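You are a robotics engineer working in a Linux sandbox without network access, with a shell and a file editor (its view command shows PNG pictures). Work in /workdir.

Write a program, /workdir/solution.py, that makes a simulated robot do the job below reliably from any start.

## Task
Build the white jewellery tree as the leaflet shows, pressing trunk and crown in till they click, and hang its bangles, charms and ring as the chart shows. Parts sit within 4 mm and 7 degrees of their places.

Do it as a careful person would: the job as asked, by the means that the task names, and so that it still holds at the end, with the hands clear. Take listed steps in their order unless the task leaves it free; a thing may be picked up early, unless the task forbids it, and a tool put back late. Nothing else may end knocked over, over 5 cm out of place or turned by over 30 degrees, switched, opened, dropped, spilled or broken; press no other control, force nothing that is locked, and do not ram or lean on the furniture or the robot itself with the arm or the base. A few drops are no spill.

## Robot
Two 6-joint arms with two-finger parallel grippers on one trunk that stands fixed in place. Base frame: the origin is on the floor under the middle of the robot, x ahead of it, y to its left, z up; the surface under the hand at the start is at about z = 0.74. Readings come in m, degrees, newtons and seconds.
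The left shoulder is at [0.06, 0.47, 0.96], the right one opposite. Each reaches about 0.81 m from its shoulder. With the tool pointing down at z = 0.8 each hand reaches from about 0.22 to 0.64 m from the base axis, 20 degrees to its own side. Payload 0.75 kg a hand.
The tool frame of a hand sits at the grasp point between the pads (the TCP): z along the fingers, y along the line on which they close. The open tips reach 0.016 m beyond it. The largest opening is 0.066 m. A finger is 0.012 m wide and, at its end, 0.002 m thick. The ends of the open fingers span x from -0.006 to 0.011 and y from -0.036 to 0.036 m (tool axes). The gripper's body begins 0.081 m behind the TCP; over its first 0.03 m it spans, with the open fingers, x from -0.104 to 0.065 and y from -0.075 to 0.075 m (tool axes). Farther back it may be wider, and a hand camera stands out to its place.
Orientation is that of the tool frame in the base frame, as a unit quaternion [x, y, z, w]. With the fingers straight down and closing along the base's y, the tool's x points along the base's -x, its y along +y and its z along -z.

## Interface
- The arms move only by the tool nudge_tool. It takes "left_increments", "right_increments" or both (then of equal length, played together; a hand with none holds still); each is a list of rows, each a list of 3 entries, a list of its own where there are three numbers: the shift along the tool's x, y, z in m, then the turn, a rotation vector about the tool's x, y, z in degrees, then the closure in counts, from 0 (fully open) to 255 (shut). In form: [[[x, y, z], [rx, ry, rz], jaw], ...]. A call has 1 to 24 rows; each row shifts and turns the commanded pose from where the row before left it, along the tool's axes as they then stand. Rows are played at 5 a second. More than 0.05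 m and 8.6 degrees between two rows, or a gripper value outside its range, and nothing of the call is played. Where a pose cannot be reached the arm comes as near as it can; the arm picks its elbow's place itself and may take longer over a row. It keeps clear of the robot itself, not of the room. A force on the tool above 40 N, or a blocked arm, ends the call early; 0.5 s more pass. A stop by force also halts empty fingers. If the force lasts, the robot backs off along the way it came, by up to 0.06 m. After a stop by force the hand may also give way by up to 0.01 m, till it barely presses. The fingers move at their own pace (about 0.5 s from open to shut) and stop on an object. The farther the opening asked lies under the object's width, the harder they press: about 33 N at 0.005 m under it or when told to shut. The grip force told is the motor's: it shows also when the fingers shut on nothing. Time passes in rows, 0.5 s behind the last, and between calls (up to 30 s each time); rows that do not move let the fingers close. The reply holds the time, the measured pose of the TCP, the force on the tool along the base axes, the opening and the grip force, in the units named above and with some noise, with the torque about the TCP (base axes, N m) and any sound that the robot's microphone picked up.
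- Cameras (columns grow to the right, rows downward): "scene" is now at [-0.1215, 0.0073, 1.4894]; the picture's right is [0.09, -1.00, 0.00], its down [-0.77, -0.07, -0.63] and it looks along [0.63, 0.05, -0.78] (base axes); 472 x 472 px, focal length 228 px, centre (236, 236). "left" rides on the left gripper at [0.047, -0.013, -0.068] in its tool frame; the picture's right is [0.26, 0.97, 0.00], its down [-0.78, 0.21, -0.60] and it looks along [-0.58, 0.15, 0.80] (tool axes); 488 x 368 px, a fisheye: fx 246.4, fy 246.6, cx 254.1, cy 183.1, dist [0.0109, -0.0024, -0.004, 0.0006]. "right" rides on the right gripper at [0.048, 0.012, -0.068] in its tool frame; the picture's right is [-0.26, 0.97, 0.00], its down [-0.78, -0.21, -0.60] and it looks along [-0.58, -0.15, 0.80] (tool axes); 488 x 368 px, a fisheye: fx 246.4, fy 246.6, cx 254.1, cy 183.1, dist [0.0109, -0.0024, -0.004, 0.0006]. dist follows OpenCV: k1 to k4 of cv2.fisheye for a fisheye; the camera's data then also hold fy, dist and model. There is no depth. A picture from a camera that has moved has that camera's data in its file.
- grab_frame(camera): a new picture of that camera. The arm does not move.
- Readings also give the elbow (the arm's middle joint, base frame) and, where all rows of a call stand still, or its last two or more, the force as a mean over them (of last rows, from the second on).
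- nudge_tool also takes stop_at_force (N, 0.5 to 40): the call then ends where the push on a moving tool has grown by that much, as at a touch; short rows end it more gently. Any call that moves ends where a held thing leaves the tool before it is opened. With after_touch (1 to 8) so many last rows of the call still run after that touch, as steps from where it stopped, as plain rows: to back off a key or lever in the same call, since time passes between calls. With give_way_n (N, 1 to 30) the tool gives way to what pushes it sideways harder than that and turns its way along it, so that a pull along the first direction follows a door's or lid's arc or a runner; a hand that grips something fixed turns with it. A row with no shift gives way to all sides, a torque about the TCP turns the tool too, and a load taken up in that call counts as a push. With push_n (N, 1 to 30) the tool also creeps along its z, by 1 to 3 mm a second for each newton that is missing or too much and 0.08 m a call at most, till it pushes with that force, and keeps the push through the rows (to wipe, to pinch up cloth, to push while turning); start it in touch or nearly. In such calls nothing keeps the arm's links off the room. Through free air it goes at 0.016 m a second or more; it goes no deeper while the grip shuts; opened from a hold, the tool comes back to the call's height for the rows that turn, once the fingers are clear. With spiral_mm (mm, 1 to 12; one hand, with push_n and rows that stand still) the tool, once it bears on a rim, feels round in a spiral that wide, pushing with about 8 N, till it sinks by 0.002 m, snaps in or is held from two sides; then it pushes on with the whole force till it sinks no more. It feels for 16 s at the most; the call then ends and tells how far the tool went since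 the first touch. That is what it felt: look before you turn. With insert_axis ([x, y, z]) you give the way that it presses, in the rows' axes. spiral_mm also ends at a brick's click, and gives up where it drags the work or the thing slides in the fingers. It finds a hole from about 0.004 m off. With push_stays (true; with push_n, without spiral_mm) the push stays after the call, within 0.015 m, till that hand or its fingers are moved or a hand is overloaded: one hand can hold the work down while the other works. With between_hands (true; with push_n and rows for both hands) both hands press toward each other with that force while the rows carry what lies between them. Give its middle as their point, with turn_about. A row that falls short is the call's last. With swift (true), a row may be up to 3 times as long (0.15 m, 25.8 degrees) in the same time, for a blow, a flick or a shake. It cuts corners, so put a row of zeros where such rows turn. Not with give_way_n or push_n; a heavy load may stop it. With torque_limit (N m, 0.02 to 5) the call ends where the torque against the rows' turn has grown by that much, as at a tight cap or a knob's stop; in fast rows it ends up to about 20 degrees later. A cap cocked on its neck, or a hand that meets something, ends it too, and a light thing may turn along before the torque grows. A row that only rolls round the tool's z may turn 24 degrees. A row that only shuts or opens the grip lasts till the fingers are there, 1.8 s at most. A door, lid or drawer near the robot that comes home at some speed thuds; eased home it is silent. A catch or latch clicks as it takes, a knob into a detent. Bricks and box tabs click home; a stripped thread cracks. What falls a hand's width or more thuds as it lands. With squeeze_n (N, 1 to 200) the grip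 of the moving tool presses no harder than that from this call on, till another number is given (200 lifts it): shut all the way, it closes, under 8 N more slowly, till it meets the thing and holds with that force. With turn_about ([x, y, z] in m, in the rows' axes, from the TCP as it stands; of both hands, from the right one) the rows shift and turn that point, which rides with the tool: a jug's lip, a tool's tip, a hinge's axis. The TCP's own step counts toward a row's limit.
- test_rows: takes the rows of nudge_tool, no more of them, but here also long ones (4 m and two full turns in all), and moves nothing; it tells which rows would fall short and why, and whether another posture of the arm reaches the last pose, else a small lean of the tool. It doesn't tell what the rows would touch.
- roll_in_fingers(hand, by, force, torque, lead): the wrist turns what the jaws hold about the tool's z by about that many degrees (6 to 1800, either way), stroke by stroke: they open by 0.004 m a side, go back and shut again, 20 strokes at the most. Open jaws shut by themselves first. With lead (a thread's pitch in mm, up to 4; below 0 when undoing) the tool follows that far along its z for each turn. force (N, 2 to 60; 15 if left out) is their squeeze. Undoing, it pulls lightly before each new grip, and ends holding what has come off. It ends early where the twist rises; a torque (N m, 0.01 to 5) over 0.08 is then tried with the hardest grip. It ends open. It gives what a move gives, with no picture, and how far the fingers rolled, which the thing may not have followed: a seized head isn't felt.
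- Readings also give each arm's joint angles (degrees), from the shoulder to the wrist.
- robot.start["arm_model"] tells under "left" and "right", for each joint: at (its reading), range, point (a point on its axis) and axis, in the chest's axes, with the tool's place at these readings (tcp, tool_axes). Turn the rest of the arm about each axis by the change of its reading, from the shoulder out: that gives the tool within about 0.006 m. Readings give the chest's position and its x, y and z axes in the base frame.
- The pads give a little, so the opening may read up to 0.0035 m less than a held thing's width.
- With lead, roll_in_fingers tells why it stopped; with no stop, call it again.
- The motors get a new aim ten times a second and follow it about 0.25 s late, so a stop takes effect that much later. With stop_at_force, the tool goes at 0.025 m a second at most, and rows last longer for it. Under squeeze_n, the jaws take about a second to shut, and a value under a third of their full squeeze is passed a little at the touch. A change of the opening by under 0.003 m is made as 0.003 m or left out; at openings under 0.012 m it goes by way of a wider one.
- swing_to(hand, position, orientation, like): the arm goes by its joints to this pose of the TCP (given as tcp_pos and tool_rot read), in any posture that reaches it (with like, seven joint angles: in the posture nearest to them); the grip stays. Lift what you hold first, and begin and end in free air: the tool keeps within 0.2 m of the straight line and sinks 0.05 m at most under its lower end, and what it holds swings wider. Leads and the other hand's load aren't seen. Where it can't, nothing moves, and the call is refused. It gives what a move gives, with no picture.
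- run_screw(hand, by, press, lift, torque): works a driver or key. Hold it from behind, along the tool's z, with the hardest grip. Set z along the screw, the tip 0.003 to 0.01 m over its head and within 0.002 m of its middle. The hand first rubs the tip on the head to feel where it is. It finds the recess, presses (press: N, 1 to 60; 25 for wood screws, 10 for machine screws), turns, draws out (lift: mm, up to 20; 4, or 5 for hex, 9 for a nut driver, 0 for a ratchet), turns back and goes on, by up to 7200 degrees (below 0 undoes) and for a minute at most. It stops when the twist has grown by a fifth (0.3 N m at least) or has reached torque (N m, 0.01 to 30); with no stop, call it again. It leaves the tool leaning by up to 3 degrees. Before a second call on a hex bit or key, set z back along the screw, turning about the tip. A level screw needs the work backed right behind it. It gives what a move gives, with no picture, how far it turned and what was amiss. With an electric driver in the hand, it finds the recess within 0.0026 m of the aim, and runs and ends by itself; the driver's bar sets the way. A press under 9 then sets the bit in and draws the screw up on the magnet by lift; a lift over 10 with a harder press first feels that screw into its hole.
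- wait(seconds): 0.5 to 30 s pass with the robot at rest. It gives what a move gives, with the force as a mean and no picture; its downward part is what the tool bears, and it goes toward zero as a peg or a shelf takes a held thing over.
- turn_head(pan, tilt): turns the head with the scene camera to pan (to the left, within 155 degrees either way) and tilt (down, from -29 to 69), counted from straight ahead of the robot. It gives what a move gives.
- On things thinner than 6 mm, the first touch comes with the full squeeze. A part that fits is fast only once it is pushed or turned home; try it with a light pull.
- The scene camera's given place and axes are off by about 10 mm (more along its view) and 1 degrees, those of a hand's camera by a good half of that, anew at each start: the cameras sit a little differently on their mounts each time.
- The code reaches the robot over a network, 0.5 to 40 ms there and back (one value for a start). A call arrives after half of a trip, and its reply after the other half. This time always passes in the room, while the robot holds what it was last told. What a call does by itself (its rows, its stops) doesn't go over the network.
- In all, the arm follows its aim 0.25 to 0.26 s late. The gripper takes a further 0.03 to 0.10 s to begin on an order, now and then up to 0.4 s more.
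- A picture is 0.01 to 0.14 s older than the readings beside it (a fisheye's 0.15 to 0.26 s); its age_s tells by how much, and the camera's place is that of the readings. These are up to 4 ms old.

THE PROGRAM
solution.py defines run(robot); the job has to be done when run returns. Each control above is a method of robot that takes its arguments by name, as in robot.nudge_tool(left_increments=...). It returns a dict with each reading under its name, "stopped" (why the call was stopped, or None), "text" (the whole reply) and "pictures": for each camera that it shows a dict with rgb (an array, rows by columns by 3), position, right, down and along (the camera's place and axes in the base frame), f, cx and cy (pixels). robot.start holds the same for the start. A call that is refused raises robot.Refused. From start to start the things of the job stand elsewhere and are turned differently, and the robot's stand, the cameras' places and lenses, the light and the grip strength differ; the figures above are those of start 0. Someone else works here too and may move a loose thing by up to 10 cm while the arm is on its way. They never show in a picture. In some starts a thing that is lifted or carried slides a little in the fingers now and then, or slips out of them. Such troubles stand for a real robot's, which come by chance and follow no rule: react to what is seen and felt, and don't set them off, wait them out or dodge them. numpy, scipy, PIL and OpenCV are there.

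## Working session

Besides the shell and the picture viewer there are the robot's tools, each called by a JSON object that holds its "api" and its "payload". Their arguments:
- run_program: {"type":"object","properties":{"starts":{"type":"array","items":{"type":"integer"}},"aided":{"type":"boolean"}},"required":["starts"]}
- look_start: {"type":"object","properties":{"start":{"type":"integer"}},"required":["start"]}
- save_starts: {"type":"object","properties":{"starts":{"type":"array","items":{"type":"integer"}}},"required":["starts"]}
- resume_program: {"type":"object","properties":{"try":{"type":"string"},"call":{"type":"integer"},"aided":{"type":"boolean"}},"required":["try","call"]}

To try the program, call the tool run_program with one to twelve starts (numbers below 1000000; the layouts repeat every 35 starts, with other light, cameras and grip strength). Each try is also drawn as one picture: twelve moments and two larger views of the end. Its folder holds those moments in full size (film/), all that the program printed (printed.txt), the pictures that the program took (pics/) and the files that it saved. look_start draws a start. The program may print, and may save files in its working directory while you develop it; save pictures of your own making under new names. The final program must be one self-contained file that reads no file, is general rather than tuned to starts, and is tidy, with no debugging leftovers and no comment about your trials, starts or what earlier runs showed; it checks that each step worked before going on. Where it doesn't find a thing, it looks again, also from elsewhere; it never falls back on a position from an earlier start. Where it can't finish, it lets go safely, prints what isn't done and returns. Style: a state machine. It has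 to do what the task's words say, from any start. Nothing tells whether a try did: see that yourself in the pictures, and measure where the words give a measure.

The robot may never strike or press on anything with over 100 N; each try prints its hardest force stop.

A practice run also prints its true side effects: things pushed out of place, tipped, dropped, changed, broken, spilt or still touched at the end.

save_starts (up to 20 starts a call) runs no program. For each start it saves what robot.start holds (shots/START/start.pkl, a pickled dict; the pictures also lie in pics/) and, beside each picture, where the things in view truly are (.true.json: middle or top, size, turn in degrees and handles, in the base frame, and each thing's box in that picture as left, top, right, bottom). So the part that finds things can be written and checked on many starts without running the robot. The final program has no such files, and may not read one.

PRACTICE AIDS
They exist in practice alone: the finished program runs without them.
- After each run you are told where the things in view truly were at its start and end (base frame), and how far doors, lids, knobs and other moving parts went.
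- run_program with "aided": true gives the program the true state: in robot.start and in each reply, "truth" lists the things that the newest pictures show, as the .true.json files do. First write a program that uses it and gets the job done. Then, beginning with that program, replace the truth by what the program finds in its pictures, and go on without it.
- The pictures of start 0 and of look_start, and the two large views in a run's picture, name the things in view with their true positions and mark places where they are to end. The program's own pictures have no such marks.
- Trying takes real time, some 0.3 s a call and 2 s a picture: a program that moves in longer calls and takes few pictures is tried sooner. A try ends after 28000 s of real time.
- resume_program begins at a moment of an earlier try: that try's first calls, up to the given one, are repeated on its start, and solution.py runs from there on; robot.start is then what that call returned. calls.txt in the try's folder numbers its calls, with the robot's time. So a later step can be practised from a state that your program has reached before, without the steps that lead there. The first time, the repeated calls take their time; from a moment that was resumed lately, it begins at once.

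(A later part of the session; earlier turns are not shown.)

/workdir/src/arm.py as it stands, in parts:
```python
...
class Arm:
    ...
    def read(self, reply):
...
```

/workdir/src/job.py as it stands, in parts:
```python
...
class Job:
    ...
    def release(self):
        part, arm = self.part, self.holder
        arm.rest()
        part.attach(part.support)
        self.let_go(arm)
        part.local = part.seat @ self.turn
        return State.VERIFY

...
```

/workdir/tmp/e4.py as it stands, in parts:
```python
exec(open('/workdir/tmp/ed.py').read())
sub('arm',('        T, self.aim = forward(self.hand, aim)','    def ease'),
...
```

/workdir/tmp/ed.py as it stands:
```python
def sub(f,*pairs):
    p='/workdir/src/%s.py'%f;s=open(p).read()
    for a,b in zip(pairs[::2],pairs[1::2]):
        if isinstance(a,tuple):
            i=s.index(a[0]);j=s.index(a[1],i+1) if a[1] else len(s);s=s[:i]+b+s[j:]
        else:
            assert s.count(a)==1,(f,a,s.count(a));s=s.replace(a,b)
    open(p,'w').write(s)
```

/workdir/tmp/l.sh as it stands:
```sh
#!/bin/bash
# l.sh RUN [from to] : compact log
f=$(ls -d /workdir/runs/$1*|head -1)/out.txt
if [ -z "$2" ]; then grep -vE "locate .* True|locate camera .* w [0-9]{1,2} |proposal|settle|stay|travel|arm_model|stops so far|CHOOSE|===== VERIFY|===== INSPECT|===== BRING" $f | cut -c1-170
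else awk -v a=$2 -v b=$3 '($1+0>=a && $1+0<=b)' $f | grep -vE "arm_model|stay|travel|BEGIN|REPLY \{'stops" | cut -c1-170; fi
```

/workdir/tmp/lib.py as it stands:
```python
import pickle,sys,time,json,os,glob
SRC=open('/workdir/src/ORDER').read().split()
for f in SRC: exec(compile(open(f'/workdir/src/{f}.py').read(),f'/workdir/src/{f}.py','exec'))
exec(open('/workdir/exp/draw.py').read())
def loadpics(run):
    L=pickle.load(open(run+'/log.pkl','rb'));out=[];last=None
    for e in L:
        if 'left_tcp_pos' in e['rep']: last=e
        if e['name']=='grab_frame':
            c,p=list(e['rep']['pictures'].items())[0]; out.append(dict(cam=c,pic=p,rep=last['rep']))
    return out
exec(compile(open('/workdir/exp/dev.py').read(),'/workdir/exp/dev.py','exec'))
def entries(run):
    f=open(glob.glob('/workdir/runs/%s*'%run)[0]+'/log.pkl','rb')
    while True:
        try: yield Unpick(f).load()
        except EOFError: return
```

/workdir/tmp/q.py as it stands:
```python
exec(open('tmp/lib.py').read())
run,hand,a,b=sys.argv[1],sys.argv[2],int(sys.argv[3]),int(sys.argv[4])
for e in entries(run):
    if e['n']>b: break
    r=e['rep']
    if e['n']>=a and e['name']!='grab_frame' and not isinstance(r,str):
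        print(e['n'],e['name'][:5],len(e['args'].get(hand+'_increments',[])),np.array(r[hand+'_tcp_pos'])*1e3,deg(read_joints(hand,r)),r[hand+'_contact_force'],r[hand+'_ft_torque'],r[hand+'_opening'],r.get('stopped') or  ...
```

```bash
cd /workdir && grep -E "SETBACK|plan |VERIFY [a-z ]* (True|False)|pass |REBASE|end wall" runs/022_start38*/out.txt | sed 's/  */ /g' | awk '{ if ($3=="pass") print $1,$2,$3,$4; else if ($3=="VERIFY") {sub(/\[[^]]*\]/,""); print} else print}' | cut -c1-100 | awk '$1<1780'
```

```text
 69 152.9 plan left (6.8, 0) home
 110 199.8 VERIFY long trunk True True  [-0.24 0.02 0.03 -0.13 0.06 -0.16]
 120 221.6 plan left (5.5, 0) [-115. 130. 26.2]
 182 291.1 VERIFY spur True True  [-0.35 0.82 0.16 -0.24 0.07 -0. ]
 190 308.0 plan left (4.0, 0) home
 236 360.0 VERIFY medium trunk True True  [ 0.46 0.61 -0.32 0.17 -0.58 -0.53]
 236 360.0 plan left (1.4, 0) home
 284 414.8 VERIFY short trunk True True  [-0.17 -0.02 0.2 -0.59 0.26 -0.12]
 284 414.8 plan left (3.6, 0) home
 356 504.3 VERIFY crown True True  [-0.14 0.39 0.62 0.25 -0.55 -0.09]
 356 504.3 plan left (6.6, 0) home
 402 555.1 VERIFY long right bough True True  [-0.17 0.1 0.37 -1.96 0.42 0.31]
 402 555.1 plan left (35.3, 3) home
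418 577.4 pass 32.1
432 602.5 pass 22.5
446 624.9 pass 13.4
 450 633.4 SETBACK HAND_OVER the long left bough is not where it was
454 636.9 pass 16.6
 464 661.5 SETBACK HAND_OVER the long left bough is not where it was
468 665.1 pass 17.7
 474 677.5 SETBACK HAND_OVER the long left bough is not where it was
 491 714.0 REBASE [503.73 43.32 740. 0. -0. -0. ]
 491 714.0 REBASE [55.16 0.24 32.67 0.02 -0.02 0.05]
492 714.0 pass 20.6
 498 723.6 SETBACK HAND_OVER the long left bough is not where it was
502 727.2 pass 20.8
 508 738.9 SETBACK HAND_OVER the long left bough is not where it was
512 742.4 pass 22.0
 535 794.4 SETBACK SET_DOWN the long left bough had to be put down
 544 807.7 plan right (11.5, 0) home
 585 851.8 VERIFY long left bough True True  [ 1.59 0.03 -0.39 -2.16 -0.15 0.91]
 585 851.8 plan left (18.2, 1) home
615 903.8 pass 14.2
 669 967.5 VERIFY medium right bough True True  [ 0.45 0.89 -0.69 -1.79 -1.29 0.05]
 669 967.5 plan left (6.7, 0) home
 724 1025.9 VERIFY medium left bough True True  [-0.39 0.25 0.5 -2.15 -0.62 0.63]
 724 1025.9 plan left (19.1, 1) home
746 1053.8 pass 17.0
 795 1132.3 VERIFY short right bough True True  [-0.33 -0.46 0. -1.47 -0.95 -0.85]
 795 1132.3 plan left (5.2, 0) home
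 898 1243.6 SETBACK INSERT the short left bough does not go in
 989 1292.4 SETBACK INSERT the short left bough does not go in
1061 1342.8 VERIFY short left bough True True  [ 0.28 0.28 0.1 -1.58 -0.91 0.87]
1061 1342.8 plan left (1.4, 0) home
1122 1411.0 VERIFY spur True True  [-0.09 0.51 0.34 -0.76 -0.25 0. ]
1131 1430.7 plan right (6.1, 0) home
1181 1513.2 VERIFY green ring True True  [ 2.56 -0.36 0.07 2.76 7.99 -0.03]
1181 1513.2 plan right (0.9, 0) home
1220 1578.6 VERIFY teal bangle True True  [-0.53 0.5 0.44 -0.45 -0.6 0. ]
1220 1578.6 plan right (9.1, 1) home
1234 1613.8 pass 9.3
1270 1678.4 SETBACK HANG the purple bangle is not seen in the hand
1279 1688.1 SETBACK HANG the purple bangle is not seen in the hand
1301 1709.1 VERIFY purple bangle True True  [-1.19 -2.54 1.59 1.8 2.21 0. ]
1301 1709.1 plan right (12.5, 1) home
1314 1726.7 pass 12.4
1360 1794.6 VERIFY yellow bangle True True  [-0.03 -0.3 -0.92 0.7 -0.31 -0. ]
1360 1794.6 plan right (0.8, 0) home
1399 1851.0 VERIFY red bangle True True  [ 1.03 -0.06 0.56 -0.35 -0.47 -0. ]
1399 1851.0 plan right (3.9, 0) home
1438 1912.2 VERIFY orange bangle True True  [ -0.06 0.53 0.7 -15.09 0.44 -0.06]
1438 1912.2 plan right (0.7, 0) home
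1483 1971.8 VERIFY blue bangle True True  [-1.03 3.09 -2.82 1.16 0.13 0. ]
1483 1971.8 plan right (13.5, 1) home
1494 1986.0 pass 12.3
1556 2081.2 VERIFY square charm False True  [ 0. 0. 0. 0. 15. -0.]
1556 2081.2 SETBACK VERIFY the square charm does not sit in its place
1616 2230.6 SETBACK PICK no hand can take the square charm
1626 2255.2 SETBACK PICK no hand can take the square charm
1637 2275.3 SETBACK PICK no hand can take the square charm
1637 2275.3 plan right (11.2, 1) home
1643 2288.3 SETBACK PICK stopped in row 2 (right hand): the force on the tool passed its limit at 42
1652 2307.9 SETBACK FIND stopped in row 24 (right hand): the force on the tool passed its limit at 4
1654 2310.3 SETBACK FIND stopped in row 6 (right hand): the arm was blocked (hand on something outsi
1673 2352.7 REBASE [503.75 43.33 740. 0. 0. -0. ]
1673 2352.7 REBASE [ 40.93 -43.11 32.64 0.04 0.01 -20.88]
1683 2380.8 plan right (11.0, 1) home
1695 2397.2 pass 10.3
1718 2437.5 SETBACK SET_DOWN the heart charm had to be put down
```

```bash
cd /workdir && python3 - <<'E'
exec(open('/workdir/tmp/ed.py').read())
sub('job','''        part.local = part.seat @ self.turn
''','''        turns = self.turn @ part.symmetries
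        part.local = part.seat @ turns[np.trace(turns, axis1=1, axis2=2).argmax()]
''')
E
tmp/l.sh 022_start38 1505 1558 | grep -v "locate camera\|settle" | sed 's/  */ /g' | cut -c1-140; ls runs/022_start38/v15[2-5]*charm* | xargs -n1 basename | cut -c1-5 | tr '\n' ' '; cat tmp/z.py
```

```text
1506 2010.1 grip left 0.0039 0.0044 31.9 [16.46 -2.75 0. ]
1509 2014.6 ===== INSPECT square charm wall 2770 cpu 241
1510 2014.6 locate square charm blur 5.5 share 0.49 w 30 fill 1.00 True [-0.39 -1.21 2.69 1.64 5.68 1.51] [1.77 0.32 0.35 0.55 0.46 2.48]
1510 2014.6 place cost 2.8
1510 2014.6 ===== BRING square charm wall 2771 cpu 242
1518 2032.4 ===== HANG square charm wall 2788 cpu 243
1520 2032.4 locate square charm blur 1.0 share 0.70 w 70 fill 1.00 True [ 0.42 -0.14 -1.04 -1.81 0.05 -3.51] [0.45 0.23 0.22 0.39 0.34 0.74]
1520 2032.4 at [26.7 38.5 32.04]
1523 2033.6 locate square charm blur 1.0 share 0.71 w 70 fill 1.00 True [-0.03 -0.17 -0.04 -0.1 0.09 -0.7 ] [0.44 0.24 0.2 0.36 0.33 0.74]
1523 2033.6 at [24. 37.36 31.78]
1527 2036.1 locate square charm blur 1.0 share 0.69 w 68 fill 1.00 True [ 0.02 0.13 -0.08 -0.19 0.13 0.34] [0.43 0.24 0.21 0.38 0.34 0.73]
1527 2036.1 at [14.01 25.64 25.66]
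1533 2040.5 locate square charm blur 1.0 share 0.70 w 61 fill 1.00 True [ 0.04 0.15 0.06 -0.04 -0.25 -1.21] [0.46 0.27 0.2 0.36 0.33 0.84]
1533 2040.5 at [ 5.15 11.08 13.44]
1536 2041.8 locate square charm blur 1.0 share 0.67 w 59 fill 1.00 True [-0.96 -0.04 0.2 0.22 -0.03 0.53] [0.45 0.28 0.2 0.35 0.34 0.92]
1536 2041.8 at [0.54 0.97 8.9 ]
1539 2044.9 ===== RELEASE square charm wall 2815 cpu 244
1541 2046.9 REPLY {'heard': 'thud'}
1543 2050.4 ===== VERIFY square charm wall 2822 cpu 244
1545 2050.4 locate square charm blur 7.1 share 0.30 w 84 fill 1.00 False STRAY from 0.13 [ -8.84 -35.55 -48.6 71.46 38.13 83.94] [0.6 0.53 0
1556 2081.2 locate square charm blur 4.4 share 0.30 w 201 fill 0.95 False [ -1.16 -10.61 -2.26 5.65 -0.88 4.24] [0.13 0.15 0.15 0.27 0.5 0.4
1556 2081.2 VERIFY square charm False True [0. 0. 0.] [ 0. 0. 0. 0. 15. -0.]
1556 2081.2 SETBACK VERIFY the square charm does not sit in its place
1556 2081.2 ===== RECOVER square charm wall 2842 cpu 246
1556 2081.2 ===== FIND square charm wall 2842 cpu 246
v1520 v1523 v1527 v1533 v1536 v1545 v1556 import sys,glob,cv2,numpy as np
# z.py RUN n:x,y,half ...   zoomed raw crops
d=glob.glob('runs/%s*'%sys.argv[1])[0];ims=[]
for a in sys.argv[2:]:
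    n,*r=a.split(':');im=np.load(glob.glob(d+'/p*_%04d_*.npy'%int(n))[0])[...,::-1]
    if r:
        x,y,h=eval(r[0]);im=cv2.resize(cv2.getRectSubPix(im,(2*h,2*h),(x,y)),(480,480),interpolation=cv2.INTER_CUBIC)
    else: im=cv2.resize(im,(640,480),interpolation=cv2.INTER_CUBIC)
    cv2.putText(im,n,(3,20),0,.6,(0,255,255),2);ims.append(im)
w=max(i.shape[1] for i in ims);c=min(len(ims),1950//w);M=np.zeros((480*-(-len(ims)//c),w*c,3),'u1')
for k,i in enumerate(ims): M[k//c*480:k//c*480+480,k%c*w:k%c*w+i.shape[1]]=i
cv2.imwrite('tmp/a.png',M)
```

```bash
cd /workdir && python3 -c "
import cv2,glob,numpy as np
ims=[cv2.imread(glob.glob('runs/022_start38/v%d_sq*'%n)[0]) for n in (1523,1536)]
print(ims[0].shape)
cv2.imwrite('tmp/a.png',np.vstack([np.hstack([i[130:560,250:850],i[130:560,976+200:976+800]]) for i in ims]))"; tmp/l.sh 022_start38 1536 1543 | grep "settle" | sed 's/  */ /g'; python3 tmp/q.py 022_start38 left 1537 1543 | sed 's/  */ /g'
```

```text
(736, 1952, 3)
1538 2043.9 settle left [-0.03 -2.72 1.61 -0.07 -0.05 -0.08] step [0. 0. 0.] got [0.03 0.11 0. ] lead [ 0.21 -0.16 -0.44 0.07 -0.57 0.09] [0. 0. 0.]
1539 2044.9 settle left [ 0.12 -1.83 2.66 -0.18 -0.03 0.05] step [0.14 0. 0. ] got [ 0.08 0.09 -0.03] lead [ 0.21 -0.24 -0.4 -0.45 -0.37 0.53] [0. 0. 0.]
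1537 nudge 2 [ 562.8 107.2 1052.9] [ 42.51 21.49 81.12 -49.4 28.5 55.01] [1.9, -1.6, 4.3] [0.13, 0.13, 0.23] 0.0039 
1538 nudge 2 [ 562.7 106.4 1051.9] [ 42.55 21.6 81.12 -49.39 28.39 54.8 ] [-4.4, 5.3, 1.9] [0.17, 0.06, 0.25] 0.0039 
1539 nudge 2 [ 563.2 104.8 1052.9] [ 42.62 21.69 81.09 -50.22 27.99 55.78] [-3.4, 2.7, 1.6] [0.09, 0.09, 0.23] 0.0039 
1540 nudge 2 [ 563.1 105.3 1052.5] [ 42.64 21.69 81.06 -50.09 28.25 55.81] [-1.2, 2.6, -1.6] [0.03, 0.09, 0.1] 0.0039 
1541 nudge 2 [ 563. 104.3 1053. ] [ 42.63 21.68 81.08 -50.08 27.89 55.83] [0.8, -2.2, -0.6] [0.12, 0.1, 0.22] 0.0238 
1542 nudge 9 [ 521.6 119.4 1078.6] [ 44.98 12.94 89.11 -51.1 30.2 57.7 ] [8.4, -7.2, 0.7] [-0.18, -0.03, -0.19] 0.0238 
1543 nudge 2 [ 521.2 119.8 1078. ] [ 44.97 12.92 89.11 -50.68 30.39 57.32] [-0.1, -0.8, -0.7] [0.05, 0.09, 0.11] 0.0238 
```

View /workdir/tmp/a.png

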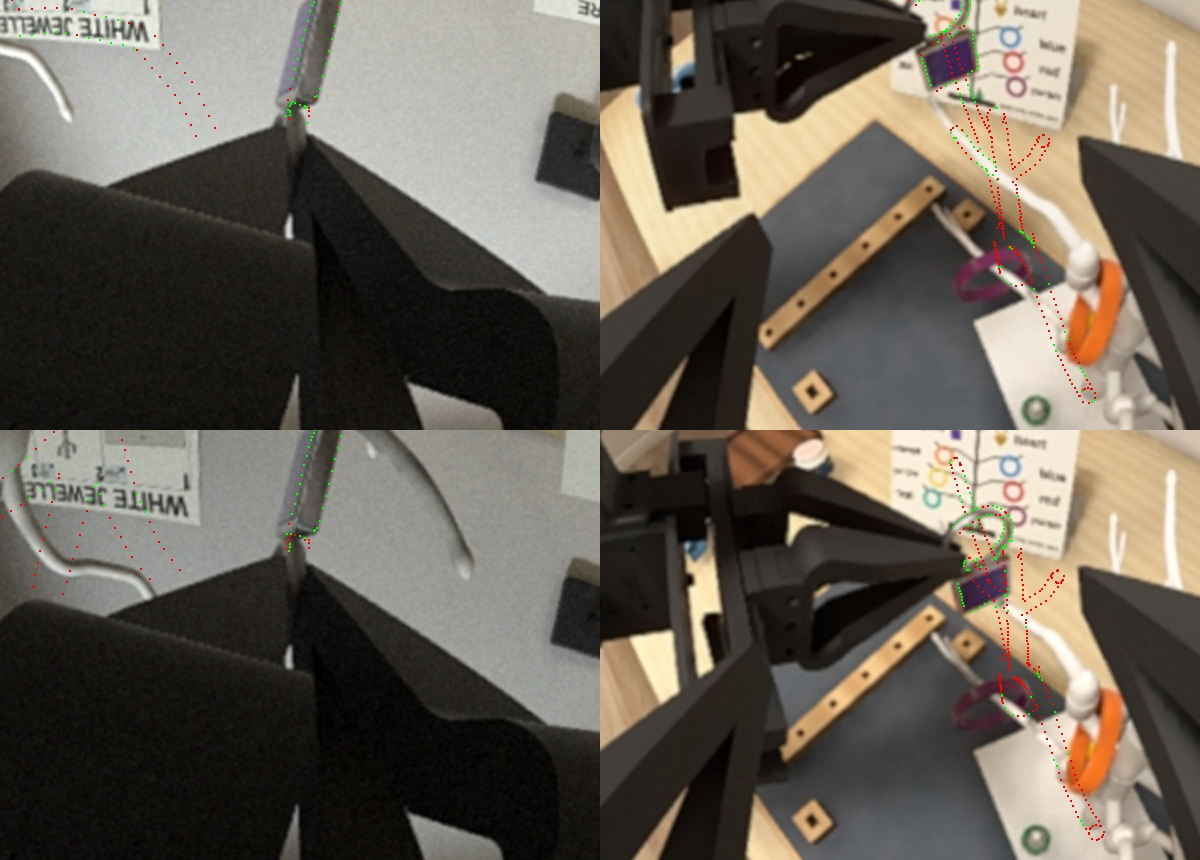

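```bash
cd /workdir && tmp/l.sh 022_start38 1470 1524 | grep "locate camera\|=====\|REPLY" | awk '{print $1,$3,$4,$8,$10}' | tr '\n' ';'; echo; for h in left right; do python3 tmp/q.py 022_start38 $h 1479 1518 | sed 's/  */ /g' | awk -F'[][]' '{print $1,$2,"F",$6}' | awk '$3>5 || $2=="swing"'; done; python3 tmp/z.py 022_start38 1482 1487 1494 1503 1510 1519 2>&1 | tail -1
```

```text
1471 locate camera 0.71 44;1472 locate camera 0.74 437;1477 ===== RELEASE 2709 238;1481 ===== VERIFY 2713 238;1482 locate camera 0.78 249;1483 locate camera 0.65 153;1483 ===== CHOOSE 2715 239;1483 ===== PICK 2715 239;1484 REPLY {'heard':  ;1485 locate camera 0.75 279;1487 locate camera 0.75 232;1491 ===== DRAW 2739 240;1493 ===== INSPECT 2742 240;1494 locate camera 0.68 254;1494 ===== HAND_OVER 2743 240;1499 locate camera 0.36 524;1502 locate camera 0.54 301;1504 locate camera 0.56 243;1509 ===== INSPECT 2770 241;1510 locate camera 0.66 244;1510 ===== BRING 2771 242;1518 ===== HANG 2788 243;1519 locate camera 0.25 172;1520 locate camera 0.39 496;1522 locate camera 0.25 167;1523 locate camera 0.40 490;
1496 swing 0   464.8 0.8 1046.7 F -0.5, -0.3, -0.6
1497 swing 0   464.8 0.8 1046.7 F 0.0, 1.1, -1.0
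1500 nudge 24   421. -3.8 1057.8 F 1.2, -0.7, 3.6
1501 nudge 14  402.6 22.6 870.  F -0.7, 1.1, 0.2
1512 swing 0   440.2 38.6 1013.7 F 7.0, -7.7, -2.7
1513 swing 0   441. 107.8 1138.5 F 6.8, -5.3, 0.8
1514 swing 0   420.5 167. 1219.5 F 5.2, -4.2, 2.1
1515 nudge 16   588.2 147. 1081.7 F 1.4, -1.9, -0.1
1480 nudge 9  516.4 -65.9 996.  F 26.9, 14.9, -9.2
1484 nudge 13   408.9 -290. 870.1 F 0.5, -0.6, 2.2
1486 nudge 6   426.1 -295.9 833.9 F -6.7, -4.0, 3.1
1492 nudge 7   437.7 -291.1 869.6 F 0.5, -1.0, -5.3
1495 nudge 16   503.8 -202.7 892.3 F -0.2, 0.8, 1.4
1496 swing 0   484.9 -166.3 881.2 F -0.4, 1.6, 0.6
1497 swing 0   470.6 -141.1 874.8 F -1.1, -0.3, 1.0
1498 nudge 17  419.7 -51.5 880.2 F -1.7, -0.7, -2.7
1508 nudge 9  401.5 -92.1 907.7 F 6.1, 5.9, -4.7
1512 swing 0  399.9 -91.2 907.7 F 0.9, 0.3, -1.4
1513 swing 0  399.9 -91.3 907.8 F -0.1, 1.3, -2.4
1514 swing 0  399.9 -91.3 907.8 F 0.7, 0.8, -1.5
1516 nudge 24   502. 16.9 1139.7 F 6.9, 7.0, 4.1
IndexError: list index out of range
```

```bash
cd /workdir && tmp/l.sh 022_start38 1455 1484 | grep " at \|blue bangle blur\|travel\|grip\|cost" | sed 's/  */ /g' | cut -c1-130; python3 tmp/q.py 022_start38 right 1473 1484 | sed 's/  */ /g' | awk -F'[][]' '{print $1,$2,"F",$6,$9}'; python3 tmp/q.py 022_start45 right 1232 1243 | sed 's/  */ /g' | awk -F'[][]' '{print $1,$2,"F",$6,$9}'; grep -h "thud" runs/022*/out.txt; python3 -c "
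import cv2,glob,numpy as np
ims=[cv2.imread(glob.glob('runs/022_start38/v%d_bl*'%n)[0]) for n in (1472,1483)]+[cv2.imread(f) for f in sorted(glob.glob('runs/022_start45/v12[34]*_bl*'))[-2:]]
cv2.imwrite('tmp/a.png',cv2.resize(np.vstack(ims),None,fx=.6,fy=.6,interpolation=cv2.INTER_AREA))"
```

```text
1458 1948.8 locate blue bangle blur 1.6 share 0.57 w 99 fill 0.53 True [-0.15 -0.64 -0.41 0.27 -0.51 -0.4 ] [0.16 0.36 0.11 0.16 0
1458 1948.8 at [ 2.04 76.33 49.37]
1461 1950.3 locate blue bangle blur 1.6 share 0.56 w 99 fill 0.56 True [-0.06 -0.26 -0.05 -0.04 -0.07 -0.15] [0.15 0.34 0.11 0.16 
1461 1950.3 at [ 1.82 78.03 46.64]
1464 1952.7 locate blue bangle blur 1.7 share 0.56 w 93 fill 0.51 True [-0.17 -0.13 0.01 0.01 0.15 -0.09] [0.15 0.34 0.12 0.18 0.2
1464 1952.7 at [ 1.26 41.91 41.16]
1472 1960.1 locate blue bangle blur 1.6 share 0.56 w 94 fill 0.50 True [ 0.19 0.24 0.03 0.06 -0.17 0.33] [0.15 0.34 0.11 0.16 0.26
1472 1960.1 at [-9.28 38.83 27.88]
1483 1971.8 locate blue bangle blur 8.4 share 0.51 w 74 fill 0.53 True [-1.03 3.09 -2.82 1.16 0.13 0. ] [0.27 0.65 0.33 0.23 0.29 
1473 nudge 8   577.8 -69.1 1011.6 F 9.9, -17.1, 11.0  0.0112 
1474 nudge 2   575.6 -68.8 1002.8 F 12.8, -16.1, 10.1  0.0112 
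1475 nudge 2  550.3 -38.3 987.1 F -0.6, -5.4, 5.3  0.0112 
1476 nudge 2  552.3 -39.6 990.1 F 7.6, 9.4, -3.6  0.0112 
1477 nudge 2  554.5 -41.3 996.5 F 9.5, 10.8, -3.6  0.0112 
1478 nudge 2  553.4 -40.7 996.  F 3.8, 0.7, -1.5  0.0112 
1479 nudge 2  552.8 -39.5 997.1 F 6.1, 4.9, 0.7  0.0392 
1480 nudge 9  516.4 -65.9 996.  F 26.9, 14.9, -9.2  0.0392 
1481 nudge 2  517. -65.6 996.9 F 11.0, 8.2, -1.6  0.0392 
1484 nudge 13   408.9 -290. 870.1 F 0.5, -0.6, 2.2  0.0302 
1232 nudge 9  420.5 77.2 999.1 F 4.6, 12.0, -4.4  0.0111 
1233 nudge 2   423.5 76.6 1002.1 F 3.0, 8.0, -4.2  0.0111 
1236 nudge 4  420.9 79.2 981.9 F -3.1, -10.1, 3.1  0.0111 
1237 nudge 2  420.9 79.7 983.3 F -3.5, -10.0, 2.2  0.0111 
1238 nudge 2  421.2 79.9 984.  F -3.4, -7.5, 1.9  0.0111 
1239 nudge 2  421.3 79.9 984.  F 0.1, 4.0, -0.5  0.0111 
1240 nudge 2  420.9 80.3 984.8 F 0.3, 3.8, -0.7  0.0391 
1241 nudge 9  376.3 59.3 983.3 F 4.4, 10.2, -4.1  0.0391 
1242 nudge 2  376.4 59.1 983.4 F -0.9, -2.4, -1.0  0.0391 
1484 1976.2 REPLY {'heard': 'thud, thud'}
1541 2046.9 REPLY {'heard': 'thud'}
```

View /workdir/tmp/a.png

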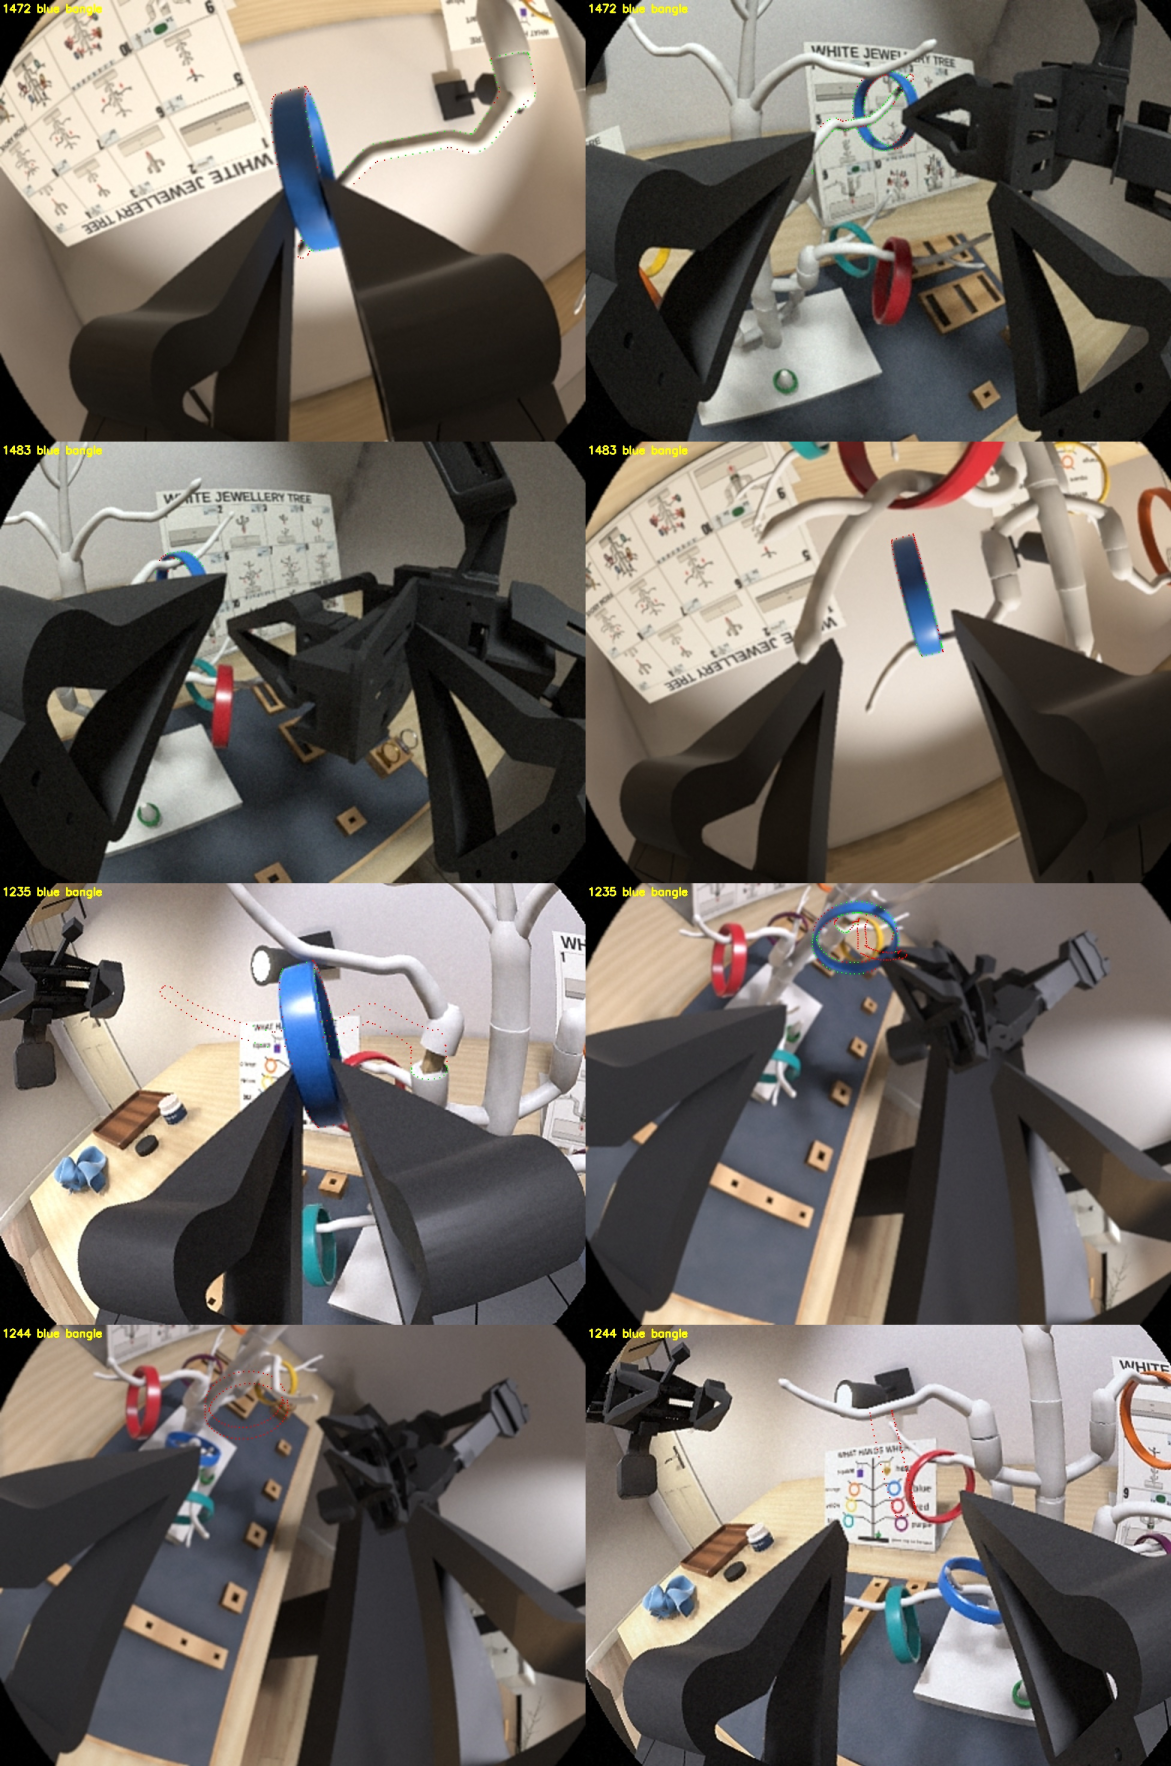

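```bash
cd /workdir; ls; wc src/*.py
```

```text
exp
mk.py
pics
runs
shots
solution.py
src
start0
tmp
   388   2230  19388 src/arm.py
   243   1618  14120 src/find.py
   404   2158  20413 src/job.py
   205    964   6735 src/kin.py
   402   2372  17833 src/parts.py
   243   1643  14297 src/plan.py
   187   1198  10001 src/scene.py
   271   1932  13823 src/shapes.py
   270   1759  13988 src/vision.py
  2613  15874 130598 total
```

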